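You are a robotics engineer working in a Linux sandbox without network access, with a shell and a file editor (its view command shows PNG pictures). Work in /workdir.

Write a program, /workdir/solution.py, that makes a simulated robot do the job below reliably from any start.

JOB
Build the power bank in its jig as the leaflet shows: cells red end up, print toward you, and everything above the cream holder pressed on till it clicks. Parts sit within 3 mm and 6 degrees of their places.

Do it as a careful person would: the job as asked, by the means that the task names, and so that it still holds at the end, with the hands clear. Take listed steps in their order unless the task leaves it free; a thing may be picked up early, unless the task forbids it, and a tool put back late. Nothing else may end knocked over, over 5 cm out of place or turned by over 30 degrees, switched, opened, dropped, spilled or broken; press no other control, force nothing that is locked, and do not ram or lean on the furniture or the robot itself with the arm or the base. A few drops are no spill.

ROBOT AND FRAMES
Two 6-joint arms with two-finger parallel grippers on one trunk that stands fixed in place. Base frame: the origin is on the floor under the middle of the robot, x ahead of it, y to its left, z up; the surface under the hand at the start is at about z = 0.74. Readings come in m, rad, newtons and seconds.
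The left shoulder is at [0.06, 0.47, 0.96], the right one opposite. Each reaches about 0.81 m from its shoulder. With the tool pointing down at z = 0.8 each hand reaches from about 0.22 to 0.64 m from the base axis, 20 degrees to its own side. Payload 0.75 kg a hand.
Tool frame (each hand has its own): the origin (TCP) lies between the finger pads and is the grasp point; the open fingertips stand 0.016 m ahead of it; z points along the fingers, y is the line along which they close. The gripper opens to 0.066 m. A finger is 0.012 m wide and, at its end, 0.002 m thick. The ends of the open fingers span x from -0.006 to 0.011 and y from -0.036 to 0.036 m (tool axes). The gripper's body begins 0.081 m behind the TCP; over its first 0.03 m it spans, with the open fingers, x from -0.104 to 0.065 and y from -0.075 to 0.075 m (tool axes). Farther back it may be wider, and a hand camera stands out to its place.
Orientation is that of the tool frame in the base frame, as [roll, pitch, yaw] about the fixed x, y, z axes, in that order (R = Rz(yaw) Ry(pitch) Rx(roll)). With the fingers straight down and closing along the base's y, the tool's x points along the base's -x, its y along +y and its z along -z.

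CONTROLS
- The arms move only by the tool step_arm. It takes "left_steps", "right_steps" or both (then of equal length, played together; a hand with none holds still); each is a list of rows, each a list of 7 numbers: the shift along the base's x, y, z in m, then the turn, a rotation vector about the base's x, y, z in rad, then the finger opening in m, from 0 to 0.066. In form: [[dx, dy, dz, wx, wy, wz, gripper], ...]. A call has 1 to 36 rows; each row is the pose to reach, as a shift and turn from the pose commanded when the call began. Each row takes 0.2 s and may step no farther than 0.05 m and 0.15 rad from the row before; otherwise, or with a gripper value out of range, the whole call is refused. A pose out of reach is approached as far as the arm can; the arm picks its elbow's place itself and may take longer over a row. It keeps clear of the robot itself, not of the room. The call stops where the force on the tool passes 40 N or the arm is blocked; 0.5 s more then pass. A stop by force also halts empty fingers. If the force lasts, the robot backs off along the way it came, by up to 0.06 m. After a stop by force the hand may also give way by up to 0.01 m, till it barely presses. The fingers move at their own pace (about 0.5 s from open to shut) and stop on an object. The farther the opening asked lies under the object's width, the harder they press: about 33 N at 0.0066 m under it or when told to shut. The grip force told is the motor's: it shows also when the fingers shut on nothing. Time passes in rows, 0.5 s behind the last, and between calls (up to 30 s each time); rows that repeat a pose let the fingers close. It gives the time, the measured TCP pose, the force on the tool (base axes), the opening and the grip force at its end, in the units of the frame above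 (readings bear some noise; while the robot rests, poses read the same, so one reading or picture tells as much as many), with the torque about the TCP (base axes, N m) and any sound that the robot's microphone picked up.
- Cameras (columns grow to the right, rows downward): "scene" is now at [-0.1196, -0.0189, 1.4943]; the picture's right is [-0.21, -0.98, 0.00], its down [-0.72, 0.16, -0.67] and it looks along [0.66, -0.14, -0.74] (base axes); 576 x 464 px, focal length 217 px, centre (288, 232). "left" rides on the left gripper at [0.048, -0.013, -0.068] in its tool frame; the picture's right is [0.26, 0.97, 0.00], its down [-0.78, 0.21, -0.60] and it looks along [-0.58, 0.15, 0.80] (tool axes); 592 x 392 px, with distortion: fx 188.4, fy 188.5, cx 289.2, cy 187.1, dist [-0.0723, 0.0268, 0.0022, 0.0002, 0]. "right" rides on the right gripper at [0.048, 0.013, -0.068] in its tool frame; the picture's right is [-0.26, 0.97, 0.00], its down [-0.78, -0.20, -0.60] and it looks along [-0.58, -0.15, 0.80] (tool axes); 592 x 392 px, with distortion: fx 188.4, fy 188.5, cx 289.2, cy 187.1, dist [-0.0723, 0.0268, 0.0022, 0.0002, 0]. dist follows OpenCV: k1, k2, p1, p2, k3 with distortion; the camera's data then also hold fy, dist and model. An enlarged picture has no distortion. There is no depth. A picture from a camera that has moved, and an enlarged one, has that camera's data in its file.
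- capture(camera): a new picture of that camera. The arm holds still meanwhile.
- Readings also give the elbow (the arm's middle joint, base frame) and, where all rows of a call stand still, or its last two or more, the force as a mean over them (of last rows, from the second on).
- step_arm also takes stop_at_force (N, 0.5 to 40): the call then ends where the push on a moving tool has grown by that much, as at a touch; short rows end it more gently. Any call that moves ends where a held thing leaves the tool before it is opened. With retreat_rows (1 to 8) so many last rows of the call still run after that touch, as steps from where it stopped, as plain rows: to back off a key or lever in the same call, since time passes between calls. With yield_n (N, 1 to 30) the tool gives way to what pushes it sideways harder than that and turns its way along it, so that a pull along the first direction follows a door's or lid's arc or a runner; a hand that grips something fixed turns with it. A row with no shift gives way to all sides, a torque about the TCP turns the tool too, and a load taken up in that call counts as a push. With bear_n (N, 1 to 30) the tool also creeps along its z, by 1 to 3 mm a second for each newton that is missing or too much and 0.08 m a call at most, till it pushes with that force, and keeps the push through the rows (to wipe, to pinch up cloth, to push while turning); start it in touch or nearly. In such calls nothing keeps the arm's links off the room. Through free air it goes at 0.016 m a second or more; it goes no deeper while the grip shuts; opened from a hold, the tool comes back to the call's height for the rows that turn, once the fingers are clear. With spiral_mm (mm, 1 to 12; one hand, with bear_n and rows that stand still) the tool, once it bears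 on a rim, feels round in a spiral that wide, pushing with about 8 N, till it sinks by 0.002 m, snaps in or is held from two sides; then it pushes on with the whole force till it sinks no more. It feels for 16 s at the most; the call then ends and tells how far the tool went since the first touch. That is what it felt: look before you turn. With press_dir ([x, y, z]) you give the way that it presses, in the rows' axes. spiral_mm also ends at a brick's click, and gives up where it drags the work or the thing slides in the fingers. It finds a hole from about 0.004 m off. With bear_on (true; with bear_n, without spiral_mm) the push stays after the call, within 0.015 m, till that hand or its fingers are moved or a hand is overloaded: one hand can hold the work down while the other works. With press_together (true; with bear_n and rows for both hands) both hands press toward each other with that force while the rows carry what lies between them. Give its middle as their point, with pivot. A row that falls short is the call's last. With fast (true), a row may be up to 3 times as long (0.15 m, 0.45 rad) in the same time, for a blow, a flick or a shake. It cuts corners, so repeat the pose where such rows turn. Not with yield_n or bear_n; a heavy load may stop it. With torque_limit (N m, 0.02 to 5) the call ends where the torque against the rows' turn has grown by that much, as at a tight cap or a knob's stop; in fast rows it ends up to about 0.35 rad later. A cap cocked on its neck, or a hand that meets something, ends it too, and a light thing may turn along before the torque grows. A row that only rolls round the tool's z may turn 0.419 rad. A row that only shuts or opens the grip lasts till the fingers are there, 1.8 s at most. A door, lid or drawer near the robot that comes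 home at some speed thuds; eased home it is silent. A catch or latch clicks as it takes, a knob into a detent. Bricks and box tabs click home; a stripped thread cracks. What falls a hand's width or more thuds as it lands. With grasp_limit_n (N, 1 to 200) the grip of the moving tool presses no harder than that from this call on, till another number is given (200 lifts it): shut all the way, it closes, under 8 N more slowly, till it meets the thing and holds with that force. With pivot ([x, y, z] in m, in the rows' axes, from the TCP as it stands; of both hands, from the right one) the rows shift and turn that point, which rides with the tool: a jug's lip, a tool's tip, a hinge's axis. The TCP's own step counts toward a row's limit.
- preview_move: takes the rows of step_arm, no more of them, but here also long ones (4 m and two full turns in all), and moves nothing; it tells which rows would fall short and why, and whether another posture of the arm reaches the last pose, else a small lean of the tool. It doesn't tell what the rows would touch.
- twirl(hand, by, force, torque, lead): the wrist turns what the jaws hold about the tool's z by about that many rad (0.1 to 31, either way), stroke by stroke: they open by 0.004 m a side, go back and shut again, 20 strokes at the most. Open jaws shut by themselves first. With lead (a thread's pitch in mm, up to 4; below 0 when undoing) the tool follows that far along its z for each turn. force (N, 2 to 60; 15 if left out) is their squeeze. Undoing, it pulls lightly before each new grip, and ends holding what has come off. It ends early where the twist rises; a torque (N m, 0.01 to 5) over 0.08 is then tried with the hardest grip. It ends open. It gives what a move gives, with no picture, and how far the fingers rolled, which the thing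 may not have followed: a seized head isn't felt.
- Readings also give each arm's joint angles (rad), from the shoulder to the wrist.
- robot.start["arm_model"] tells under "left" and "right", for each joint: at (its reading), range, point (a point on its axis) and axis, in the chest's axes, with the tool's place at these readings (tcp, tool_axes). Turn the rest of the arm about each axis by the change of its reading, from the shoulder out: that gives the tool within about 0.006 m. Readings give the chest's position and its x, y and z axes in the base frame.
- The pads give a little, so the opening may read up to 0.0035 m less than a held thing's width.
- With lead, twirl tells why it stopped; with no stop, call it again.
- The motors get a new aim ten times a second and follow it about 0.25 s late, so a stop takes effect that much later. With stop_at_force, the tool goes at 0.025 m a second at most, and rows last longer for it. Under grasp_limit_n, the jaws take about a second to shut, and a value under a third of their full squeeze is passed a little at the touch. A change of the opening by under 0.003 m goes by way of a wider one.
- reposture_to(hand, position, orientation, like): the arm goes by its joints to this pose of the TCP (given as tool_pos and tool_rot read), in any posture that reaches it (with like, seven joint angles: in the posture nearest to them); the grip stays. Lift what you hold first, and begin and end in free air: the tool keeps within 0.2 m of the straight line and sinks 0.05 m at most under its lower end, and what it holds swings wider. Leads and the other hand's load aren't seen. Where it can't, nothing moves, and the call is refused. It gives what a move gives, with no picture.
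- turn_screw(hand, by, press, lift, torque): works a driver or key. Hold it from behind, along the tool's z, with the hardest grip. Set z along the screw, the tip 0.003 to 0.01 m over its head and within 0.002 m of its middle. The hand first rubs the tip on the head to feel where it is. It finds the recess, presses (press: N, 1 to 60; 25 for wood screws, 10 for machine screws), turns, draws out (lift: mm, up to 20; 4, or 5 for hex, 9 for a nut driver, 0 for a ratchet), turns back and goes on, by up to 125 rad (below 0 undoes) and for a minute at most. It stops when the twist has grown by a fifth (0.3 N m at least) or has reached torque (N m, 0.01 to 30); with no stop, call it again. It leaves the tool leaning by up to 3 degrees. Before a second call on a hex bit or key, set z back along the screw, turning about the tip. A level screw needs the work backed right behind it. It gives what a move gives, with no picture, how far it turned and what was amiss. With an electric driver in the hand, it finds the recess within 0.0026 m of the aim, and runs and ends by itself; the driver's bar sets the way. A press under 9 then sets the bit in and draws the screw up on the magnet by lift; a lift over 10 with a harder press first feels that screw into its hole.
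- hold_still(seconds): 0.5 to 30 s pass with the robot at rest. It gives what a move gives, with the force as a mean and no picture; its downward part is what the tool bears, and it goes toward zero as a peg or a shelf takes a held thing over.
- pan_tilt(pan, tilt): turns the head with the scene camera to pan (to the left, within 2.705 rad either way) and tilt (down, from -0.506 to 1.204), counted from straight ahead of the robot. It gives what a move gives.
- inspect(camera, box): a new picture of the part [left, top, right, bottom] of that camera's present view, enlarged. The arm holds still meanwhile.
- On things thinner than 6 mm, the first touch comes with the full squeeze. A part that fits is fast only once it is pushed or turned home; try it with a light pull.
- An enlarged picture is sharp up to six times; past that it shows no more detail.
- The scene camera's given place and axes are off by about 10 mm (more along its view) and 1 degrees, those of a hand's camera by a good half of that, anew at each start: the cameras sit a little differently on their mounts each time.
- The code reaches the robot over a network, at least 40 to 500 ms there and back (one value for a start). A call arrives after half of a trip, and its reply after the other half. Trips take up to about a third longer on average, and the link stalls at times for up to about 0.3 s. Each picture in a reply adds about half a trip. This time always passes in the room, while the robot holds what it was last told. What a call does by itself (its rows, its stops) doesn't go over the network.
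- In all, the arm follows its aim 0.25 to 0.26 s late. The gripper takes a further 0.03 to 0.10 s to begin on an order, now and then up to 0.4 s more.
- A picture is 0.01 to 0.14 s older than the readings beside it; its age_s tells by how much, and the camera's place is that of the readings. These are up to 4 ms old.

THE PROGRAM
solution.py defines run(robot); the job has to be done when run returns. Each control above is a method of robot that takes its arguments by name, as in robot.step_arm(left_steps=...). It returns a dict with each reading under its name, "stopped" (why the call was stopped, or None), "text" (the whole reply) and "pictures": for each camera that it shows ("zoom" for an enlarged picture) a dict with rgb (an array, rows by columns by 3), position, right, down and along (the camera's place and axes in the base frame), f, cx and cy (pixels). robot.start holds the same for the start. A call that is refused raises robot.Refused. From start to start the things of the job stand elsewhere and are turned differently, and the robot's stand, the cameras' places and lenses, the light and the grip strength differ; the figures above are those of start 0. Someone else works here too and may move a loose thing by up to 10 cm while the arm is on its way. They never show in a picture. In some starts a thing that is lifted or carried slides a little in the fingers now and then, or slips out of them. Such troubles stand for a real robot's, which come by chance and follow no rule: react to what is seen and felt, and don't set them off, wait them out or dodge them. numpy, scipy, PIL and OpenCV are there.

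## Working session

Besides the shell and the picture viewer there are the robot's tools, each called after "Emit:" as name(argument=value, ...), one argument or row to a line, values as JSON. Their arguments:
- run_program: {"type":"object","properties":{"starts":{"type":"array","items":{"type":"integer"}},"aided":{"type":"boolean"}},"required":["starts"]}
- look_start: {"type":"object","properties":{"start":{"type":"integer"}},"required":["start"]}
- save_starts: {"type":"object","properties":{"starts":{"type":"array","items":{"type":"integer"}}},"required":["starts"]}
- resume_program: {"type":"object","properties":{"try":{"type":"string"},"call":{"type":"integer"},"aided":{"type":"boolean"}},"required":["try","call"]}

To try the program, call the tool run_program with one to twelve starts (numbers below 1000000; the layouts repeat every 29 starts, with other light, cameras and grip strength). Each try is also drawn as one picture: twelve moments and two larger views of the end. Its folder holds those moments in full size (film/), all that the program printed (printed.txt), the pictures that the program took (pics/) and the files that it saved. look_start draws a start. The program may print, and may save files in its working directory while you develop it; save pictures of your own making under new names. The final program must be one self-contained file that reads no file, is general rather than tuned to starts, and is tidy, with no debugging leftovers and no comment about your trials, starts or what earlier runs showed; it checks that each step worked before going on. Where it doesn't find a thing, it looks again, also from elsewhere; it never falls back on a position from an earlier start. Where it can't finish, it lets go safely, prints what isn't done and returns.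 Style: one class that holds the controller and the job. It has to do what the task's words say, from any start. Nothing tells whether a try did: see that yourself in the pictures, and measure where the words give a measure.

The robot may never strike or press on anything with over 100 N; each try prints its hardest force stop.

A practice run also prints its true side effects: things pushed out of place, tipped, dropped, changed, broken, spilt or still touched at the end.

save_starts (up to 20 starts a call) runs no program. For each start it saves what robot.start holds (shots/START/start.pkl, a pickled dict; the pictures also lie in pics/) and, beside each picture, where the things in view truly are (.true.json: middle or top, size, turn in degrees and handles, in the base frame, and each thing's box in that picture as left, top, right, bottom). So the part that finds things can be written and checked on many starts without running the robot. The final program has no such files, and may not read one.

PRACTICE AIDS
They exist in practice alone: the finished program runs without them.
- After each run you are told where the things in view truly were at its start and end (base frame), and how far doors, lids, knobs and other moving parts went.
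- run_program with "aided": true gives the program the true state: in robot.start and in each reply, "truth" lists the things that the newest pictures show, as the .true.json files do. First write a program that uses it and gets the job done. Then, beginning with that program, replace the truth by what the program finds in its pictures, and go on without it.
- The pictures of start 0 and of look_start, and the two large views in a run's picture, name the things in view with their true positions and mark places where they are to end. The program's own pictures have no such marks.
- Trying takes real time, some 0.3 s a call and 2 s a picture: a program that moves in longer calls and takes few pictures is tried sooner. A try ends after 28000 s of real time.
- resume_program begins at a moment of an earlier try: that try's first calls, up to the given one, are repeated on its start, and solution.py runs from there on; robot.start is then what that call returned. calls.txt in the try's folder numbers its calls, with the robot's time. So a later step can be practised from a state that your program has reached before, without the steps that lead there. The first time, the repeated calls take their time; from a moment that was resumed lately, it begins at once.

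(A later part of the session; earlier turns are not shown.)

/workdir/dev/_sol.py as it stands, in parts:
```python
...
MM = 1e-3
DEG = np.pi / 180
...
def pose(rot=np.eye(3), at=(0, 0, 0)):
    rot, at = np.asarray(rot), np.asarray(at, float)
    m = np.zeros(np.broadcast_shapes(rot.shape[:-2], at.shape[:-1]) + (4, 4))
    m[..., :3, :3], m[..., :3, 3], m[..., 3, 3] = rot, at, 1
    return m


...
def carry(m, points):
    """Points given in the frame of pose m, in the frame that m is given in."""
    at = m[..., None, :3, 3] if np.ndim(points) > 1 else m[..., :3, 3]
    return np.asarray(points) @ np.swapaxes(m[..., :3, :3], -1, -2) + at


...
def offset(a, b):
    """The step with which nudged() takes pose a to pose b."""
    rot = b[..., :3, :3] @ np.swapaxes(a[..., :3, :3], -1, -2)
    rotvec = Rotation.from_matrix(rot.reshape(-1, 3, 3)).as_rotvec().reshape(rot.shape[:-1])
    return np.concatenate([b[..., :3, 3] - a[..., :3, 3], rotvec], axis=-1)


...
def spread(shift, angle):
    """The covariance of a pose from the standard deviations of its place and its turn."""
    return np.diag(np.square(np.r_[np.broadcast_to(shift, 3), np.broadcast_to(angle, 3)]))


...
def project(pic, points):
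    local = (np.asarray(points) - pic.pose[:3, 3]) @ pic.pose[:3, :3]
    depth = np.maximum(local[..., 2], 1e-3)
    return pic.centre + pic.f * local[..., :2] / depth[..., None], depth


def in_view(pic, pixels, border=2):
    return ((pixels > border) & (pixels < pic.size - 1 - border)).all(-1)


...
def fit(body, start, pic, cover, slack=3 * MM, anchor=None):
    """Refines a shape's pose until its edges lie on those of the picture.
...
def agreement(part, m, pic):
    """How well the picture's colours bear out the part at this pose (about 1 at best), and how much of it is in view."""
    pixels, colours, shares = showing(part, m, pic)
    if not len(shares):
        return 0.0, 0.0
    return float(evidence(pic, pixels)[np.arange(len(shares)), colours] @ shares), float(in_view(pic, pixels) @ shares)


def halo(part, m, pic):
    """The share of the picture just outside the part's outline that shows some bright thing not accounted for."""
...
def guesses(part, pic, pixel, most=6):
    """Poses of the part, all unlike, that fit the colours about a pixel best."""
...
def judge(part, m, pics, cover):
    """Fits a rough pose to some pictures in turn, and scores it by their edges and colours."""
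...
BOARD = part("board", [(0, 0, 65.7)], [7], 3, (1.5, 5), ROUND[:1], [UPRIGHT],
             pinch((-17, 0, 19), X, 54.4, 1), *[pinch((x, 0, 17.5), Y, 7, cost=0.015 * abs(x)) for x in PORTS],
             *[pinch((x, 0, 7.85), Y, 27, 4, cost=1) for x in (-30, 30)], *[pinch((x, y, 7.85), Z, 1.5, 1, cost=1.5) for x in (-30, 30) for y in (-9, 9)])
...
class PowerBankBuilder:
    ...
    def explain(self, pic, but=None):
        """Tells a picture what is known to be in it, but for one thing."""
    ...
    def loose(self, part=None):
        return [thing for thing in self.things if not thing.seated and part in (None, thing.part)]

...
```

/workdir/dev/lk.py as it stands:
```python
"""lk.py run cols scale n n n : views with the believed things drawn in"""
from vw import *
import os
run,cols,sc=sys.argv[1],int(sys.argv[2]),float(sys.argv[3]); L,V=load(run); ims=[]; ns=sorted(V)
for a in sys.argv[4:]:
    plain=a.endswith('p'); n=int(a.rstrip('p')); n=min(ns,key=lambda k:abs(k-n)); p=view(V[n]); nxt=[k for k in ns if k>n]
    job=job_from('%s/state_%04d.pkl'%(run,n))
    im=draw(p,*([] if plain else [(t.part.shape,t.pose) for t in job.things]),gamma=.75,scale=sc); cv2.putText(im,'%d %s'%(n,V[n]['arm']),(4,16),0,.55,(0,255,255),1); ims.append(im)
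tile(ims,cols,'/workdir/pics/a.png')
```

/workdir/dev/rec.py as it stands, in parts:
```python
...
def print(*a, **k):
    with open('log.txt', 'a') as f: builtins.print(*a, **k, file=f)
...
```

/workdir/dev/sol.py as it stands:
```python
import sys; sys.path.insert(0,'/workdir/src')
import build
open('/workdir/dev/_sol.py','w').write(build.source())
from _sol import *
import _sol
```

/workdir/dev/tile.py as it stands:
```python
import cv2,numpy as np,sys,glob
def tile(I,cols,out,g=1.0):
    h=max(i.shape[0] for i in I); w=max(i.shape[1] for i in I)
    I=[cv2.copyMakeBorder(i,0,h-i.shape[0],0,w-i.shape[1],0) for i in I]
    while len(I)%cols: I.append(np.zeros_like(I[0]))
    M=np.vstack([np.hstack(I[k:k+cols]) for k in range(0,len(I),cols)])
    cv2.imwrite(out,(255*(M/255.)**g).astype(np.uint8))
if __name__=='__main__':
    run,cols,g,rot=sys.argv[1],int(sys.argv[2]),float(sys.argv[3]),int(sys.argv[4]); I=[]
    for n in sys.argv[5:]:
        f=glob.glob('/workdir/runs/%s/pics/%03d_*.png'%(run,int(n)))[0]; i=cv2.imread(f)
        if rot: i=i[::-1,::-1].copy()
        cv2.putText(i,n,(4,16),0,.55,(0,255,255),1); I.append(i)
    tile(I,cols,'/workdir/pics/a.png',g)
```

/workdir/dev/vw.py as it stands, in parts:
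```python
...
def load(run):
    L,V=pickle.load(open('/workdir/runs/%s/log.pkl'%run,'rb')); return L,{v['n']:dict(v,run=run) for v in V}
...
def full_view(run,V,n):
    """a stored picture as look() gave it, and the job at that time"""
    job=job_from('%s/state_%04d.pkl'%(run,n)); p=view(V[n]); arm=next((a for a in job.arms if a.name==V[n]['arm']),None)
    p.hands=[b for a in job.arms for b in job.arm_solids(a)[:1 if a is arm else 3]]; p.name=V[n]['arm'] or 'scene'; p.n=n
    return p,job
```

```bash
cat /tmp/id1.txt /tmp/id2.txt
```

```text
0 calls 952 cpu 142 ce:Pr,I2 ce:Pl,R,Pr,I2 ce:Pl,R,Pr,I1 ce:Pl,R,Pr,I1 ce:Pl,R,Pr,I3 ce:Pl,R,Pr,I1 ce:Pl,R,Pr,I2 ce:Pl,R,Pr,I2 ho:Pl,R,Pr,I1 ra:Pl15,Tr14,I9 ra:Pl21~30,Tr,I2 bo:Pr,Tl,Tr,I1 di:Pr19,Tl19,Tr15,I11 sh:Pr,R,Pr,I2 li:Pr,I3 bu:Pr,I6 pl:Pr13,Tl13,Tr,I3 pl:Pr,I5 pl:RAKEl-7,Pr21,Tl21,Tr16,I11
1 calls 845 cpu 108 ce:Pr,I6 ce:Pl,R,Pr,I2 ce:Pl,R,Pr,I1 ce:Pl,I2 ce:Pr,I2 ce:Pl,R,Pr,I1 ce:Pl,R,Pr,I2 ce:Pl,R,Pr,I2 ho:Pl,R,Pr,I1 ra:Pl12,Tr12,I7 ra:Pr16,Tl,Tr,I2 bo:Pr,Tl,Tr,I1 di:Pr(shell),R(shell),Pr13,I10 sh:Pr,I2 li:Pr,I3 bu:Pr,I6 pl:Pr,Tl,Tr,I3 pl:Pl14,R,Pr,I2 pl:!!there is no way to take the plug!!
2 calls 854 cpu 93 ce:Pr,I6 ce:Pr,I3 ce:Pl,R,Pr,I3 ce:Pl,I2 ce:Pl,R,Pr,I6 ce:Pl,R,Pr,I2 ce:Pl,R,Pr,I2 ce:Pl,R,Pr,I3 ho:Pl,R,Pr,I1 ra:Pl17,Tr15,I9 ra:Pl22,Tr,I2 bo:Pr,Tl,Tr,I1 di:Pr13,I12 sh:Pr,R,Pr,I2 li:Pr,R,Pr,I3 bu:Pr,I6 pl:Pr,I7 pl:Pr,I3 pl:Pr20,Tl20,Tr16,I11
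3 calls 860 cpu 91 ce:Pr,I7 ce:Pr,I2 ce:Pl,R,Pr,I3 ce:Pl,I2 ce:Pl,R,Pr,I4 ce:Pl,R,Pr,I2 ce:Pl,R,Pr,I3 ce:Pl,R,Pr,I3 ho:Pl,R,Pr,I1 ra:Pl24,Tr16,I11 ra:!!there is no way to take the rail!! bo:Pr,Tl,Tr,I1 di:Pr19,Tl19,Tr15,I11 sh:Pr,R,Pr,I2 li:Pr,I5 bu:Pr,I6 pl:Pr13,Tl13,Tr,I3 pl:Pr,I4 pl:Pr21,Tl20,Tr16,I11
4 calls 838 cpu 81 ce:Pr,I4 ce:Pl,R,Pr,I4 ce:Pl,R,Pr,I3 ce:Pl,I1 ce:Pl,R,Pr,I6 ce:Pl,R,Pr,I1 ce:Pl,R,Pr,I3 ce:Pl,R,Pr,I3 ho:Pl,R,Pr,I1 ra:Pr21,Tl16,Tr13,I8 ra:Pl25~15,Tr,I2 bo:Pr,Tl,Tr,I1 di:Pr,I11 sh:Pr,I2 li:Pr,I2 bu:Pr,I6 pl:Pr,I4 pl:Pr,I4 pl:Pr18,I15
5 calls 887 cpu 68 ce:Pr,I3 ce:Pl,R,Pr,I2 ce:Pl,R,Pr,I3 ce:Pl,I2 ce:Pl,R,Pr,I2 ce:Pl,R,Pr,I1 ce:Pl,R,Pr,I2 ce:Pl,R,Pr,I2 ho:Pl,R,Pr,I1 ra:Pl16,Tr16,I10 ra:Pl14,Tr,I2 bo:Pr,Tl,Tr,I1 di:Pr21,R,Pl16,Tr15,I11 sh:Pr,I2 li:Pr,R,Pr,I5 bu:Pr,I6 pl:Pr,I3 pl:Pr,I3 pl:Pr20,Tl20,Tr16,I11
6 calls 824 cpu 66 ce:Pr,I6 ce:Pl,R,Pr,I3 ce:Pl,R,Pr,I3 ce:Pl,I2 ce:Pl,R,Pr,I6 ce:Pl,R,Pr,I2 ce:Pl,R,Pr,I2 ce:Pl,R,Pr,I3 ho:Pl,R,Pr,I1 ra:Pl19,Tr14,I9 ra:RAKEl-4,Pl,Tr,I2 bo:Pr,Tl,Tr,I1 di:Pr13,I11 sh:Pr,I2 li:Pr,I3 bu:Pr,I6 pl:Pr,I7 pl:Pr,I3 pl:Pr20,I17
7 calls 883 cpu 55 ce:Pr,I5 ce:Pl,R,Pr,I1 ce:Pl,R,Pr,I1 ce:Pl,R,Pr,I1 ce:Pl,R,Pr,I3 ce:Pl,R,Pr,I1 ce:Pl,R,Pr,I1 ce:Pl,R,Pr,I2 ho:Pl,R,Pr,I1 ra:Pl14,Tr14,I8 ra:Pl,Tr,I2 bo:Pr,Tl,Tr,I1 di:Pr19,Tl19,Tr15,I10 sh:Pr,I1 li:Pr,I2 bu:Pr,I6 pl:Pr,I5 pl:Pr,I2 pl:Pr20,Tl20,Tr16,I11
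8 calls 867 cpu 60 ce:Pr,I3 ce:Pr,I2 ce:Pr,I1 ce:Pl,I2 ce:Pl,R,Pr,I1 ce:Pl,R,Pr,I1 ce:Pl,R,Pr,I1 ce:Pl,Tr,I1 ho:Pl,R,Pr,I3 ra:Pr,I10 ra:Pl,Tr,I2 bo:Pr,Tl,Tr,I1 di:Pr19,Tl19,Tr15,I11 sh:Pr,I2 li:Pr,R,Pr,I5 bu:Pr,I6 pl:Pr13,Tl13,Tr,I3 pl:Pr,I3 pl:Pr22,Tl21,Tr16,I11
9 calls 710 cpu 64 ce:Pl,I12 ce:Pl,I4 ce:Pl,I3 ce:Pl,I1 ce:Pl,I2 ce:Pl,I1 ce:Pl,I1 ce:Pl,I3 ho:Pl13,I12 ra:Pl22,Tr21,!!there is no free way for the right arm!! ra:Pl12,Tr,Tl,I2 bo:Pl,Tr,Tl,I1 di:!!there is no way to take the display!! sh:Pr,R,Pl,I3 li:RAKEr-8,!!there is no way to take the lid!! bu:Pr,I8 pl:Pl13,Tr13,Tl,I3 pl:Pr16,R,Pl,I5 pl:Pr28,R,Pl18,I12
10 calls 900 cpu 130 ce:Pr,I2 ce:Pl,R,Pr,I2 ce:Pl,R,Pr,I1 ce:Pl,I1 ce:Pl,R,Pr,I1 ce:Pl,R,Pr,I1 ce:Pl,R,Pr,I1 ce:Pl,R,Pr,I1 ho:Pl,R,Pr,I1 ra:Pl12,Tr,I6 ra:Pr,Tl,Tr,I2 bo:Pr,Tl,Tr,I1 di:Pr,I10 sh:Pr,I2 li:Pr,R,Pr,I2 bu:Pr,I6 pl:Pr,I5 pl:Pr,Tl,Tr,I2 pl:Pr20,Tl20,Tr16,I10
11 calls 957 cpu 123 ce:Pr,I4 ce:Pl,R,Pr,I2 ce:Pl,R,Pr,I1 ce:Pl,I3 ce:Pl,R,Pr,I1 ce:Pl,R,Pr,I1 ce:Pl,R,Pr,I1 ce:Pl,R,Pr,I1 ho:Pl,R,Pr,I2 ra:Pl17,Tr15,I10 ra:Pl39~45,Tr,I2 bo:Pr,Tl,Tr,I2 di:Pr19,Tl19,Tr15,I11 sh:Pr,I4 li:Pr15,R,Pr,R,Pr,I7 bu:Pr,I7 pl:Pr17,Tl17,Tr13,I7 pl:Pr,Tl,Tr,I2 pl:Pr22,Tl21,Tr17,I11
12 calls 819 cpu 92 ce:Pr,I6 ce:Pl,R,Pr,I3 ce:Pl,Tr,I1 ce:Pl,I2 ce:Pl,R,Pr,I1 ce:Pl,R,Pr,I1 ce:Pl,R,Pr,I1 ce:Pl,R,Pr,I1 ho:Pl,R,Pr,I4 ra:Pl14,Tr13,I9 ra:Pl,Tr,I2 bo:Pr,I1 di:Pr21,Tl20,Tr15,I11 sh:Pr,I2 li:Pr,R,Pr,I5 bu:!!there is no way to take the button!! pl:Pr,I10 pl:Pr,I4 pl:Pr20,Tl20,Tr16,I11
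13 calls 899 cpu 64 ce:Pl,Tr,I4 ce:Pr,I2 ce:Pl,Tr,I1 ce:Pl,I1 ce:Pl,Tr,I2 ce:Pl,Tr,I1 ce:Pl,R,Pr,I4 ce:Pl,R,Pr,I3 ho:Pl21,Tr20,I16 ra:Pr18,Tl16,Tr13,I8 ra:Pl12,Tr,I2 bo:Pl12,R,Pr,Tl,Tr,I1 di:Pr14,I11 sh:Pr,I2 li:Pr,I5 bu:Pr,I6 pl:Pr13,Tl13,Tr,I3 pl:Pr,I6 pl:Pr20,Tl20,Tr16,I11
14 calls 889 cpu 64 ce:Pr,I5 ce:Pl,R,Pr,I2 ce:Pl,R,Pr,I2 ce:Pl,I2 ce:Pl,R,Pr,I3 ce:Pl,R,Pr,I1 ce:Pl,R,Pr,I1 ce:Pl,R,Pr,I2 ho:Pl,R,Pr,I2 ra:Pl17,Tr17,I11 ra:Pl,Tr,I3 bo:Pr,Tl,Tr,I2 di:Pr21,Tl20,Tr15,I11 sh:Pr,I2 li:Pr,R,Pr,I5 bu:Pr,I7 pl:Pr15,I13 pl:Pr,I5 pl:Pr21,Tl20,Tr16,I11
15 calls 904 cpu 68 ce:Pr,I5 ce:Pl,R,Pr,I2 ce:Pl,R,Pr,I4 ce:Pl,I2 ce:Pl,R,Pr,I3 ce:Pl,R,Pr,I1 ce:Pl,R,Pr,I2 ce:Pl,R,Pr,I3 ho:Pl,R,Pr,I2 ra:Pr13,I11 ra:Pl12,Tr,I3 bo:Pr,Tl,Tr,I1 di:Pr19,Tl19,Tr15,I11 sh:Pr,R,Pr,I2 li:Pr,I5 bu:Pr,I7 pl:Pr15,Tl15,Tr,I5 pl:Pr,I4 pl:Pr21,Tl20,Tr16,I11
16 calls 853 cpu 69 ce:Pr,I5 ce:Pr,I3 ce:Pl,R,Pr,I3 ce:Pl,I2 ce:Pl,R,Pr,I3 ce:Pl,R,Pr,I1 ce:Pl,R,Pr,I2 ce:Pl,R,Pr,I2 ho:Pl,R,Pr,I2 ra:Pl16,Tr16,I11 ra:Pl,Tr,I2 bo:Pr,Tl,Tr,I1 di:Pr,I11 sh:Pr,I3 li:Pr12,R,Pr,R,Pr,I5 bu:Pr,I6 pl:Pr,I9 pl:Pr,I3 pl:RAKEl-7,Pl28,R,Pr17,I12
17 calls 902 cpu 69 ce:Pr,I2 ce:Pl,R,Pr,I2 ce:Pl,R,Pr,I1 ce:Pl,I2 ce:Pl,R,Pr,I1 ce:Pl,R,Pr,I1 ce:Pl,R,Pr,I1 ce:Pl,R,Pr,I1 ho:Pl,R,Pr,I1 ra:Pl,Tr,I6 ra:RAKEl15,Pl18,Tr,I2 bo:Pr,Tl,Tr,I1 di:Pl20,R,Pr,R,Pr,I8 sh:Pr,I1 li:Pr,R,Pr,I2 bu:Pr,I6 pl:Pr,Tl,Tr,I3 pl:Pr,I5 pl:Pr19,I16
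18 calls 879 cpu 60 ce:Pr,I2 ce:Pl,R,Pr,I2 ce:Pl,R,Pr,I1 ce:Pl,I2 ce:Pl,R,Pr,I1 ce:Pl,R,Pr,I1 ce:Pl,R,Pr,I1 ce:Pl,R,Pr,I1 ho:Pl,R,Pr,I1 ra:Pr16,Tl14,Tr,I6 ra:Pl14,Tr,I2 bo:Pr,Tl,Tr,I1 di:Pl17,R,Pr14,I13 sh:Pr,R,Pr,I2 li:Pr,I5 bu:Pr,I6 pl:Pr,I6 pl:Pr,I2 pl:Pr20,Tl20,Tr16,I10
```

```bash
cd /workdir/dev; cat > /tmp/q.py <<'E'
from vw import *
L,V=load('033_start5')
for e in L:
    if 325<=e['n']<=338:
        print(e['n'],e['call'],{k:(np.round(v,2).tolist() if k in('position','like') else '') for k,v in e['kw'].items() if k in('position','like','left_steps','right_steps')}, e.get('refused') or (np.round(e.get('right_joint angles',0),2),e.get('right_tool_pos'),e.get('stopped')))
        if e['n'] in (333,334,335,336): print('    ',e.get('text','')[:400])
import glob
n=r=0
for d in glob.glob('/workdir/runs/03[123]*'):
    L,V=load(d.split('/')[-1]); last=None
    for e in L:
        if e['call']=='reposture_to':
            n+=1
            if 'refused' in e:
                r+=1; h=e['kw']['hand']; print(d[-10:],e['n'],h,np.round(np.array(last[h+'_joint angles'])[[0,1,3,4,5,6]],2),np.round(np.array(e['kw']['like'])[[0,1,3,4,5,6]],2),np.round(last[h+'_tool_pos'],2),np.round(e['kw']['position'],2))
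        if 'right_joint angles' in e: last=e
print(n,r)
E
./py /tmp/q.py
```

```text
325 inspect {} (np.int64(0), None, None)
326 step_arm {'right_steps': ''} (array([ 0.73,  0.94,  0.  ,  0.88,  2.53, -0.78, -2.08]), [0.6171, -0.0769, 0.8699], None)
327 step_arm {'right_steps': ''} (array([ 0.73,  0.94,  0.  ,  0.86,  2.56, -0.81, -2.12]), [0.6171, -0.0764, 0.8749], None)
328 step_arm {'right_steps': ''} (array([ 0.73,  0.92,  0.  ,  0.82,  2.58, -0.86, -2.16]), [0.6178, -0.0755, 0.9006], None)
328 reposture_to {'position': [0.26, 0.02, 0.8], 'like': [1.45, 0.81, 0.0, 1.4, 2.25, -1.09, 2.01]} it found no way there; nothing moved
329 reposture_to {'position': [0.44, 0.01, 0.85], 'like': [1.09, 0.84, 0.0, 1.11, 2.41, -0.97, -0.07]} (array([ 1.05,  0.86,  0.  ,  1.12,  2.42, -0.98, -0.08]), [0.4514, -0.0106, 0.833], None)
329 reposture_to {'position': [0.26, 0.02, 0.8], 'like': [1.45, 0.82, 0.0, 1.4, 2.25, -1.09, 2.01]} it found no way there; nothing moved
330 reposture_to {'position': [0.35, 0.02, 0.82], 'like': [1.25, 0.82, 0.0, 1.26, 2.33, -1.04, 0.97]} (array([ 1.24,  0.86,  0.  ,  1.26,  2.34, -1.04,  0.95]), [0.353, 0.0091, 0.802], None)
330 reposture_to {'position': [0.26, 0.01, 0.8], 'like': [1.45, 0.82, 0.0, 1.4, 2.25, -1.09, 2.01]} it found no way there; nothing moved
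331 step_arm {'right_steps': ''} (array([ 1.28,  0.85,  0.  ,  1.29,  2.31, -1.05,  1.19]), [0.3385, 0.0078, 0.7991], None)
332 step_arm {'right_steps': ''} (array([ 1.28,  0.92,  0.  ,  1.28,  2.3 , -1.03,  1.17]), [0.3372, 0.0035, 0.766], None)
333 step_arm {'right_steps': ''} (array([ 1.23,  0.94,  0.  ,  1.09,  2.56, -1.15,  0.6 ]), [0.3408, 0.0153, 0.783], None)
     time_s: 473.2
left_tool_pos: [0.5662, 0.0226, 0.8639]
left_tool_rot: [2.115, -1.089, 0.278]
left_force: [0.2, 0.9, -0.1]
left_torque: [-0.07, -0.02, 0.0]
left_gripper_width: 0.0347
left_grip_force: 0.0
left_joint angles: [0.693, 0.838, 0.0, 1.484, 2.93, 0.518, 0.578]
left_elbow: [0.2605, 0.301, 1.1146]
right_tool_pos: [0.3408, 0.0153, 0.783]
right_tool_rot: [2.653, -0.199, 0.925]
right_force: [4.4
334 step_arm {'right_steps': ''} (array([ 1.17,  1.04,  0.  ,  0.82,  2.78, -1.35,  0.23]), [0.3457, 0.024, 0.7899], None)
     time_s: 476.1
left_tool_pos: [0.5661, 0.0224, 0.864]
left_tool_rot: [2.113, -1.089, 0.277]
left_force: [-0.5, 0.5, -1.0]
left_torque: [-0.08, -0.02, -0.05]
left_gripper_width: 0.0347
left_grip_force: 0.1
left_joint angles: [0.693, 0.838, 0.0, 1.484, 2.93, 0.518, 0.578]
left_elbow: [0.2605, 0.301, 1.1146]
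right_tool_pos: [0.3457, 0.024, 0.7899]
right_tool_rot: [2.784, 0.0, 1.023]
right_force: [6.8,
335 step_arm {'right_steps': ''} (array([ 1.12,  1.22,  0.  ,  0.36,  2.79, -1.6 , -0.27]), [0.3834, 0.0329, 0.8164], None)
     time_s: 477.5
left_tool_pos: [0.5661, 0.0223, 0.8641]
left_tool_rot: [2.113, -1.089, 0.277]
left_force: [0.7, 1.2, -0.4]
left_torque: [-0.08, 0.01, -0.02]
left_gripper_width: 0.0347
left_grip_force: 0.0
left_joint angles: [0.695, 0.838, 0.0, 1.484, 2.93, 0.518, 0.578]
left_elbow: [0.2605, 0.301, 1.1146]
right_tool_pos: [0.3834, 0.0329, 0.8164]
right_tool_rot: [2.808, 0.134, 1.361]
right_force: [-5
336 step_arm {'right_steps': ''} (array([ 1.17,  0.99,  0.  ,  0.92,  2.68, -1.22,  0.24]), [0.3619, 0.0296, 0.7966], None)
     time_s: 480.1
left_tool_pos: [0.5658, 0.0222, 0.8642]
left_tool_rot: [2.113, -1.089, 0.277]
left_force: [0.1, 0.0, -0.8]
left_torque: [-0.09, 0.0, -0.01]
left_gripper_width: 0.0347
left_grip_force: 0.0
left_joint angles: [0.695, 0.838, 0.0, 1.484, 2.93, 0.518, 0.578]
left_elbow: [0.2605, 0.301, 1.1146]
right_tool_pos: [0.3619, 0.0296, 0.7966]
right_tool_rot: [2.717, -0.089, 1.105]
right_force: [5.
337 step_arm {'right_steps': ''} (array([ 1.14,  1.23,  0.  ,  0.35,  2.72, -1.59, -0.11]), [0.3825, 0.0387, 0.8191], None)
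338 step_arm {'right_steps': ''} (array([ 1.14,  1.24,  0.  ,  0.34,  2.72, -1.6 , -0.13]), [0.3825, 0.039, 0.8195], None)
033_start4 110 right [1.01 0.51 1.95 1.66 0.32 1.06] [ 0.78  0.95  0.87  2.41 -0.89  1.15] [ 0.28 -0.    0.82] [ 0.6  -0.08  0.87]
033_start4 110 right [1.01 0.51 1.95 1.66 0.32 1.06] [ 0.89  0.72  1.4   2.03 -0.28  1.11] [ 0.28 -0.    0.82] [0.5  0.   0.86]
033_start5 104 right [0.86 0.7  1.65 1.16 0.85 1.11] [0.8  0.37 1.32 1.82 0.   1.11] [0.29 0.   0.81] [0.52 0.01 1.15]
033_start5 105 right [0.83 0.56 1.5  1.5  0.43 1.11] [0.8  0.37 1.32 1.82 0.01 1.11] [0.43 0.05 0.95] [0.52 0.01 1.16]
033_start5 107 right [0.8  0.41 1.34 1.79 0.01 1.13] [ 0.75  0.99  0.79  2.48 -0.84  1.11] [0.52 0.01 1.12] [ 0.62 -0.07  0.87]
033_start5 134 right [ 0.84  0.85  0.92 -0.38  1.03 -2.09] [ 0.85  0.69  1.51 -0.45 -0.13 -1.29] [ 0.53 -0.04  0.88] [0.48 0.03 0.88]
033_start5 328 right [ 0.73  0.92  0.82  2.58 -0.86 -2.16] [ 1.45  0.81  1.4   2.25 -1.09  2.01] [ 0.62 -0.08  0.9 ] [0.26 0.02 0.8 ]
033_start5 329 right [ 1.05  0.86  1.12  2.42 -0.98 -0.08] [ 1.45  0.82  1.4   2.25 -1.09  2.01] [ 0.45 -0.01  0.83] [0.26 0.02 0.8 ]
033_start5 330 right [ 1.24  0.86  1.26  2.34 -1.04  0.95] [ 1.45  0.82  1.4   2.25 -1.09  2.01] [0.35 0.01 0.8 ] [0.26 0.01 0.8 ]
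31_start10 83 left [ 0.4   0.78  1.18 -0.15  0.95 -2.71] [ 0.8   0.66  1.05 -0.03  1.   -0.01] [0.6  0.27 0.82] [0.49 0.04 0.94]
31_start10 85 left [ 0.8   0.7   1.06 -0.03  1.01 -0.01] [1.2  0.99 0.84 0.09 1.06 2.69] [0.49 0.04 0.91] [ 0.27 -0.12  0.81]
033_start7 99 right [0.82 0.67 1.25 1.65 0.06 1.09] [ 0.8   0.96  0.85  2.36 -0.88  1.15] [0.53 0.05 0.98] [ 0.6  -0.07  0.87]
033_start7 141 right [0.73 0.99 0.9  0.45 0.91 2.05] [ 0.75  0.59  1.47 -0.36 -0.21  1.85] [0.49 0.01 0.81] [0.54 0.   0.98]
033_start7 163 left [ 0.89  0.33  2.27  2.38  1.24 -1.64] [0.87 0.38 2.17 2.44 0.99 2.21] [0.25 0.03 0.98] [0.3  0.02 0.95]
033_start7 432 right [0.49 0.53 0.98 1.65 0.11 1.05] [ 0.8   0.97  0.67  2.5  -1.07  0.93] [ 0.67 -0.12  1.22] [ 0.6  -0.07  0.91]
033_start7 432 right [0.49 0.53 0.98 1.65 0.11 1.05] [ 0.65  0.74  0.82  2.08 -0.48  0.99] [ 0.67 -0.12  1.22] [ 0.69 -0.1   1.1 ]
032_start6 98 right [0.75 0.81 1.31 1.7  0.13 1.04] [ 0.78  0.96  0.87  2.36 -0.8   1.24] [0.54 0.02 0.86] [ 0.61 -0.07  0.87]
032_start6 131 right [0.94 0.88 1.03 0.24 1.05 2.23] [ 0.95  0.45  1.74 -0.09 -0.13  1.14] [0.38 0.03 0.81] [0.41 0.02 0.94]
032_start6 132 right [0.95 0.69 1.39 0.08 0.46 1.69] [ 0.94  0.44  1.74 -0.09 -0.13  1.14] [0.41 0.03 0.85] [0.41 0.02 0.94]
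032_start6 209 right [0.21 0.5  1.79 1.2  0.75 1.15] [ 0.47  0.66  1.27  1.89 -0.12  1.05] [ 0.52 -0.24  0.86] [ 0.69 -0.17  0.98]
032_start6 211 right [ 0.47  0.67  1.29  1.85 -0.12  1.08] [ 0.73  0.84  0.76  2.58 -0.99  0.94] [ 0.69 -0.18  0.96] [ 0.62 -0.09  0.96]
032_start6 246 right [ 0.61  0.23  1.42 -0.72  0.51 -2.09] [ 0.52  0.34  1.04 -1.55 -0.39 -1.65] [ 0.58 -0.18  1.12] [ 0.57 -0.09  1.32]
032_start6 247 right [ 0.57  0.29  1.24 -1.1   0.07 -1.9 ] [ 0.52  0.34  1.04 -1.56 -0.39 -1.65] [ 0.61 -0.13  1.24] [ 0.57 -0.09  1.32]
032_start6 292 right [-0.32 -0.06  2.33  1.74  0.61  0.82] [ 0.22  0.26  1.45  2.15 -0.23  0.87] [ 0.48 -0.49  0.98] [ 0.68 -0.37  1.14]
032_start6 388 right [0.28 0.53 1.64 0.   0.99 2.13] [ 0.59  0.47  1.97 -0.19 -0.09  1.66] [ 0.49 -0.35  0.82] [ 0.49 -0.17  0.83]
032_start6 427 right [ 1.33  0.31  1.94 -0.87  0.58  1.15] [ 0.85  1.09  0.54 -0.84  0.98 -2.01] [ 0.25 -0.04  0.88] [ 0.61 -0.03  0.91]
033_start2 93 left [ 0.36  0.86  0.81 -0.01  1.37 -2.79] [ 1.19  0.74  1.08 -0.03  1.18  2.75] [0.61 0.27 0.88] [ 0.28 -0.05  0.87]
033_start2 113 right [0.93 0.42 2.12 1.71 0.43 0.94] [ 0.86  0.22  1.57  2.06 -0.23  1.05] [ 0.27 -0.05  0.82] [ 0.48 -0.04  1.11]
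031_start4 96 right [ 0.95  0.61  1.82 -1.77 -0.65  1.08] [ 0.78  0.96  0.85 -0.73  0.78  1.14] [0.26 0.01 0.81] [ 0.61 -0.06  0.87]
031_start4 96 right [ 0.95  0.61  1.82 -1.77 -0.65  1.08] [ 0.86  0.78  1.33 -1.25  0.07  1.11] [0.26 0.01 0.81] [0.51 0.04 0.87]
031_start4 98 right [ 0.86  0.79  1.35 -1.25  0.06  1.11] [ 0.78  0.96  0.86 -0.73  0.78  1.14] [0.51 0.03 0.86] [ 0.61 -0.06  0.87]
031_start4 124 right [0.92 0.65 1.46 0.03 0.98 2.59] [ 0.9   0.45  1.85 -0.22 -0.29  2.03] [ 0.36 -0.07  0.81] [ 0.41 -0.    0.92]
031_start4 126 right [ 0.91  0.48  1.85 -0.22 -0.28  2.03] [ 0.89  0.7   2.16 -0.47 -1.55  1.47] [ 0.41 -0.    0.89] [ 0.3  -0.03  0.91]
031_start4 206 right [0.33 0.28 2.05 1.68 0.3  0.63] [ 0.47  0.17  1.7   1.96 -0.13  0.75] [ 0.52 -0.25  0.9 ] [ 0.59 -0.23  1.09]
031_start4 349 left [ 0.15 -0.45  1.75  0.    1.6   0.  ] [ 0.22 -1.15  1.67 -0.03  1.71  0.  ] [0.32 0.43 1.14] [0.12 0.46 1.27]
031_start4 350 left [ 0.17 -0.79  1.72 -0.01  1.66 -0.01] [ 0.22 -1.15  1.67 -0.03  1.71  0.  ] [0.23 0.44 1.22] [0.12 0.46 1.27]
711 36
```

```bash
cd /workdir/dev; cat > /tmp/q.py <<'E'
from vw import *
import glob,re,collections
L,V=load('033_start5')
for e in L:
    if e['n'] in(331,332) and 'text' in e: print(e['text'][-700:]); print({k:v for k,v in e.items() if k not in('text','kw') and not k.startswith(('left_','right_'))})
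C=collections.Counter()
for d in glob.glob('/workdir/runs/0[23]*'):
    try: L,V=load(d.split('/')[-1])
    except: continue
    for e in L:
        for l in e.get('text','').split('\n'):
            C[re.sub(r'[-\d.]+','#',l)[:150]]+=1
for k,v in C.most_common(): print(v,k)
E
./py /tmp/q.py
```

```text
0, 1.485, 2.93, 0.518, 0.579]
left_elbow: [0.2605, 0.301, 1.1146]
right_tool_pos: [0.3385, 0.0078, 0.7991]
right_tool_rot: [2.651, -0.533, 0.67]
right_force: [4.9, 7.4, -2.6]
right_torque: [0.0, 0.09, 0.27]
right_gripper_width: 0.015
right_grip_force: 32.8
right_joint angles: [1.278, 0.853, 0.0, 1.286, 2.311, -1.054, 1.19]
right_elbow: [0.1359, -0.2193, 1.1113]
right hand out of reach, approached as far as the arm can: row 8 (row 8: the arm would meet the robot's body; short by 0.004 m and 0.035 rad)
right joints allow a turn about the tool's z of: [0.0, -4.189]
chest position: [-0.0, 0.0, 0.9601]
chest axes: [[1.0, 0.0, 0.0], [0.0, 1.0, 0.0], [0.0, 0.0, 1.0]]
head pan, tilt: [-0.014, 0.855]
{'stopped': None, 'time_s': 466.2, 'right hand out of reach, approached as far as the arm can': "row 8 (row 8: the arm would meet the robot's body; short by 0.004 m and 0.035 rad)", "right joints allow a turn about the tool's z of": [0.0, -4.189], 'chest position': [-0.0, 0.0, 0.9601], 'chest axes': [[1.0, 0.0, 0.0], [0.0, 1.0, 0.0], [0.0, 0.0, 1.0]], 'head pan, tilt': [-0.014, 0.855], 'call': 'step_arm', 'n': 331}
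 1.484, 2.93, 0.518, 0.578]
left_elbow: [0.2605, 0.301, 1.1146]
right_tool_pos: [0.3372, 0.0035, 0.766]
right_tool_rot: [2.616, -0.487, 0.719]
right_force: [4.5, 10.5, -3.8]
right_torque: [-0.15, 0.26, 0.02]
right_gripper_width: 0.015
right_grip_force: 33.1
right_joint angles: [1.276, 0.92, 0.0, 1.278, 2.3, -1.031, 1.173]
right_elbow: [0.1382, -0.208, 1.0935]
right hand out of reach, approached as far as the arm can: row 20 (row 20: the arm would meet the robot's body; short by 0.005 m and 0.035 rad)
right joints allow a turn about the tool's z of: [0.0, -4.189]
chest position: [-0.0, 0.0, 0.9601]
chest axes: [[1.0, 0.0, 0.0], [0.0, 1.0, 0.0], [0.0, 0.0, 1.0]]
head pan, tilt: [-0.014, 0.855]
{'stopped': None, 'time_s': 470.8, 'right hand out of reach, approached as far as the arm can': "row 20 (row 20: the arm would meet the robot's body; short by 0.005 m and 0.035 rad)", "right joints allow a turn about the tool's z of": [0.0, -4.189], 'chest position': [-0.0, 0.0, 0.9601], 'chest axes': [[1.0, 0.0, 0.0], [0.0, 1.0, 0.0], [0.0, 0.0, 1.0]], 'head pan, tilt': [-0.014, 0.855], 'call': 'step_arm', 'n': 332}
5358 time_s: #
5358 left_tool_pos: [#, #, #]
5358 left_tool_rot: [#, #, #]
5358 left_force: [#, #, #]
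5358 left_torque: [#, #, #]
5358 left_gripper_width: #
5358 left_grip_force: #
5358 left_joint angles: [#, #, #, #, #, #, #]
5358 left_elbow: [#, #, #]
5358 right_tool_pos: [#, #, #]
5358 right_tool_rot: [#, #, #]
5358 right_force: [#, #, #]
5358 right_torque: [#, #, #]
5358 right_gripper_width: #
5358 right_grip_force: #
5358 right_joint angles: [#, #, #, #, #, #, #]
5358 right_elbow: [#, #, #]
5358 chest position: [#, #, #]
5358 chest axes: [[#, #, #], [#, #, #], [#, #, #]]
5358 head pan, tilt: [#, #]
2937 # times; it has an f, cx and cy of its own
1926 right joints allow a turn about the tool's z of: [#, #]
582 left_mean force: [#, #, #]
582 right_mean force: [#, #, #]
559 left joints allow a turn about the tool's z of: [#, #]
291 stops so far: #, the hardest at # N
60 
19 heard: snap
5 heard: pop
4 stopped in row # (right hand): the force on the tool passed its limit at # N (the readings are from after the stop); the commanded pose is now the mea
3 right hand out of reach, approached as far as the arm can: row # (row #: joint # at its end (# is at the shoulder); short by # m and # rad)
2 right hand out of reach, approached as far as the arm can: row # (row #: the arm would meet the robot's body; short by # m and # rad)
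2 stopped (right hand): the force on the tool passed its limit at # N (the readings are from after the stop); the commanded pose is now the measured one
2 the right tool went since the first touch: [#, #, #]
1 heard: pop, pop, pop
1 stopped (right hand): the held thing left the tool; the commanded pose is now the measured one
1 stopped in row # (right hand): the held thing left the tool; the commanded pose is now the measured one
```

```bash
cd /workdir/dev; cat > /tmp/q.py <<'E'
from vw import *
import glob
for d in sorted(glob.glob('/workdir/runs/0[123]*')):
    try: L,V=load(d.split('/')[-1])
    except: continue
    L=[e for e in L if 'refused' not in e and 'right_tool_pos' in e]
    for a,e,b in zip(L,L[1:],L[2:]):
        k=[k for k in e if 'out of reach' in k]
        if k:
            T=lambda e:pose(Rotation.from_euler('xyz',e['right_tool_rot']).as_matrix(),e['right_tool_pos'])
            rows=np.array(e['kw']['right_steps']); r=int(e[k[0]].split()[1].rstrip(','))
            print(d[-10:],e['n'],e[k[0]],len(rows),'dt',e['time_s']-a['time_s']); print('   moved',offset(T(a),T(e))*1e3,'\n   row',rows[r-1,:6]*1e3,'\n   last',rows[-1,:6]*1e3)
            if b['call']=='step_arm' and 'right_steps' in b['kw']: print('   next moved',offset(T(e),T(b))*1e3,'\n   next last',np.array(b['kw']['right_steps'])[-1,:6]*1e3,len(b['kw']['right_steps']))
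E
./py /tmp/q.py
```

```text
033_start5 331 row 8 (row 8: the arm would meet the robot's body; short by 0.004 m and 0.035 rad) 27 dt 2.3999999999999773
   moved [ -14.5    -1.3    -2.9   103.44  -40.06 -144.74] 
   row [ -25.94    1.23   -7.73  123.03  -23.51 -155.11] 
   last [ -93.89   -0.51  -24.41  506.3  -102.16 -566.24]
   next moved [ -1.3   -4.3  -33.1  -52.91  15.79  31.9 ] 
   next last [ -0.4   -5.18 -34.65 -29.66   2.87  -1.64] 20
033_start5 332 row 20 (row 20: the arm would meet the robot's body; short by 0.005 m and 0.035 rad) 20 dt 4.600000000000023
   moved [ -1.3   -4.3  -33.1  -52.91  15.79  31.9 ] 
   row [ -0.4   -5.18 -34.65 -29.66   2.87  -1.64] 
   last [ -0.4   -5.18 -34.65 -29.66   2.87  -1.64]
   next moved [   3.6    11.8    17.   -187.51  222.09  217.04] 
   next last [   5.03    9.7    20.35 -189.7   212.07  213.1 ] 9
033_start5 335 row 4 (row 4: joint 2 at its end (1 is at the shoulder); short by 0.007 m and 0.052 rad) 30 dt 1.3999999999999773
   moved [  37.7     8.9    26.5  -116.18   72.16  335.87] 
   row [  48.29    5.83   15.92 -166.7    76.88  384.23] 
   last [   8.86  -13.49  -25.81  112.91 -256.62  -68.91]
   next moved [ -21.5    -3.3   -19.8   180.52 -160.3  -252.71] 
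   next last [ -23.97    2.82   -6.53  209.65 -159.24 -256.01] 10
033_start5 337 row 3 (row 3: joint 2 at its end (1 is at the shoulder); short by 0.013 m and 0.122 rad) 13 dt 1.3999999999999773
   moved [  20.6     9.1    22.5  -148.84   69.42  131.75] 
   row [  33.65    6.71   13.08 -255.82  114.99  212.74] 
   last [ 110.4    16.89   52.84 -665.88  373.74  917.69]
   next moved [ 0.    0.3   0.4  -2.84  0.97  9.  ] 
   next last [-26.31   7.86  45.49  11.77  -6.96  14.12] 8
033_start5 338 row 1 (row 1: joint 2 at its end (1 is at the shoulder); short by 0.023 m and 0.087 rad) 8 dt 0.8000000000000114
   moved [ 0.    0.3   0.4  -2.84  0.97  9.  ] 
   row [  9.85  11.53  18.11 -72.52  17.78  66.57] 
   last [-26.31   7.86  45.49  11.77  -6.96  14.12]
```

```bash
cd /workdir; sed -n '/== board/,$p' runs/033_start4/log.txt | cut -c1-170; ls runs/033_start4/v01*.png | tr '\n' ' '; cd dev; ./py lk.py 033_start4 2 1.3 121p 124 127 131
```

```text
== board [ 0.  0. 66.] call 124 real 325
   examined board 0.97 [  -0.1   -0.1   -0.3   62.1  225.4 3131.5] tilt 177
  chart [0.8 5.3]
  pick 5.7 left [-32.     -0.     11.314] 0.027
   134 far 0.73/99 [ 1.   1.  -4.9] [ 57.   7. -14.] sd [0.2 0.1 0.6] [11.  7.  3.]
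   136 near 0.62/112 [-0.  -0.2 -0.5] [ 2. -4.  0.] sd [0.2 0.1 0.4] [8. 6. 2.]
   139 at  [0.6 1.  0.5] [-0. -5.  3.] 
   opening 26.1 for 27.0
   142 in hand 0.60/109 [-0.8  0.8 -0.5] [27. 10. -8.] sd [0.2 0.1 0.4] [9. 6. 3.]
  move left pass 4.4
   145 in hand 0.55/109 [0.8 0.6 0.1] [4. 0. 3.] sd [0.3 0.3 0.2] [7. 8. 8.]
   149 far 0.26/389 [-0.4  0.6  1.5] [  0. -18.  13.] sd [0.6 0.3 0.2] [ 9. 11. 12.]
Snag: the board is not where it was.
EXC Snag("out of the left arm's reach") come_to:1496 <- set_down:1572 <- rest:1586 <- free_hands:2029 <- step:2044 <- exp:2172 <- develop:2108
calls 150 pics 59 real 381 s cpu 49
runs/033_start4/v0102.png runs/033_start4/v0104.png runs/033_start4/v0110.png runs/033_start4/v0115.png runs/033_start4/v0124.png runs/033_start4/v0127.png runs/033_start4/v0128.png runs/033_start4/v0129.png runs/033_start4/v0131.png runs/033_start4/v0134.png runs/033_start4/v0136.png runs/033_start4/v0142.png runs/033_start4/v0145.png runs/033_start4/v0149.png 
```

```bash
cd /workdir/dev; ./py lk.py 033_start4 2 1.3 131p 131 134p 136p
```

```text
(no output)
```

View /workdir/pics/a.png

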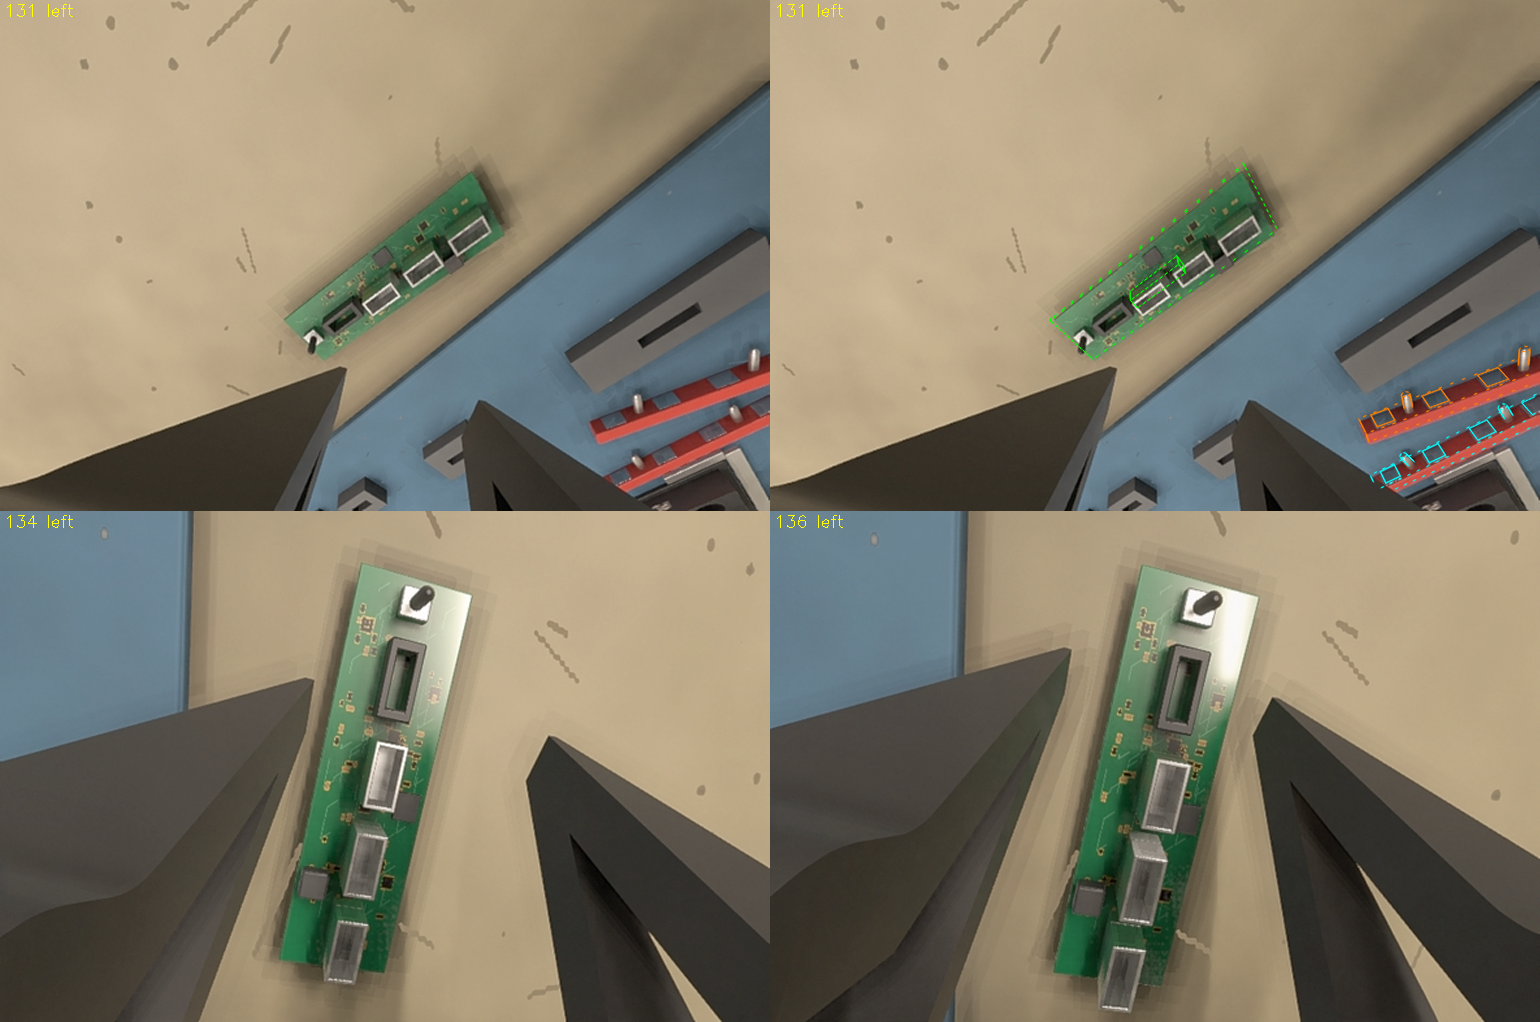

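```bash
cd /workdir/dev; cat > /tmp/q.py <<'E'
from vw import *
run='033_start4'; L,V=load(run)
pic,job=full_view(run,V,131); scene=[full_view(run,V,n)[0] for n in (127,128,129)]
g=job.loose(BOARD)[0]; middle=carry(g.pose,BOARD.middle); print(g.pose,g.score)
views=[job.explain(e,g) for e in [pic]+scene if in_view(e,project(e,middle)[0],10)][:2]
cover = spread([0.04 * BOARD.size.max() + MM] * 2 + [3 * MM], [0.08, 0.08, 0.1])
for m in guesses(BOARD,views[0],project(views[0],middle)[0],14):
    o=judge(BOARD,m,views,cover); f=fit(BOARD.shape,o.pose,views[0],spread(MM,.02),MM)
    print('tilt %.0f -> %.0f yaw %.0f score %.2f'%(np.arccos(m[2,2])/DEG,np.arccos(o.pose[2,2])/DEG,np.arctan2(m[1,0],m[0,0])/DEG,o.score),'match %.2f seen %d'%(f.match,f.seen),agreement(BOARD,f.seems,views[0]),halo(BOARD,f.seems,views[0]),o.pose[:3,3]*1e3)
E
./py /tmp/q.py
```

```text
[[ 0.99 -0.13 -0.03  0.01]
 [-0.13 -0.99 -0.09 -0.26]
 [-0.01  0.09 -1.    0.01]
 [ 0.    0.    0.    1.  ]] 0.9498494727740723
tilt 180 -> 177 yaw 172 score 0.97 match 0.58 seen 134 (0.667262382315686, 1.1535011974132297) 0.0 [   5.07 -259.95   12.68]
tilt 30 -> 28 yaw -8 score 0.41 match 0.45 seen 366 (0.2506558471210806, 1.0849685716312145) 0.3607091009616852 [   7.6  -248.21   -5.77]
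tilt 180 -> 176 yaw -8 score 0.97 match 0.59 seen 134 (0.6733069399793004, 1.138235038352464) 0.0 [   5.1  -260.03   12.8 ]
tilt 130 -> 138 yaw 172 score 0.89 match 0.54 seen 134 (0.6254522074365803, 1.1420682314616526) 0.0391884371638298 [   4.15 -265.29    7.47]
tilt 130 -> 138 yaw -8 score 0.87 match 0.54 seen 134 (0.6234575008540141, 1.1162394238362259) 0.03949712589383125 [   4.15 -265.29    7.47]
tilt 0 -> 7 yaw 172 score 0.70 match 0.45 seen 402 (0.4092869498467957, 1.0986862422948958) 0.0923372134566307 [  -2.56 -254.87  -10.95]
tilt 30 -> 24 yaw 172 score 0.43 match 0.31 seen 288 (0.20433601356323292, 1.061040574332415) 0.39304226636886597 [  -4.9  -246.16  -13.89]
tilt 0 -> 0 yaw -8 score 1.24 match 0.72 seen 425 (0.6474581741511944, 1.0178998681768279) 0.019297538325190544 [   6.19 -259.03   -7.5 ]
tilt 30 -> 12 yaw -8 score 0.77 match 0.52 seen 424 (0.3741656569898184, 0.9084347518872018) 0.29271969199180603 [   5.84 -262.62   -7.73]
tilt 30 -> 30 yaw 172 score 0.53 match 0.31 seen 406 (-0.02370435480707433, 0.9229067079949725) 0.29132941365242004 [  -8.18 -268.73   -8.23]
```

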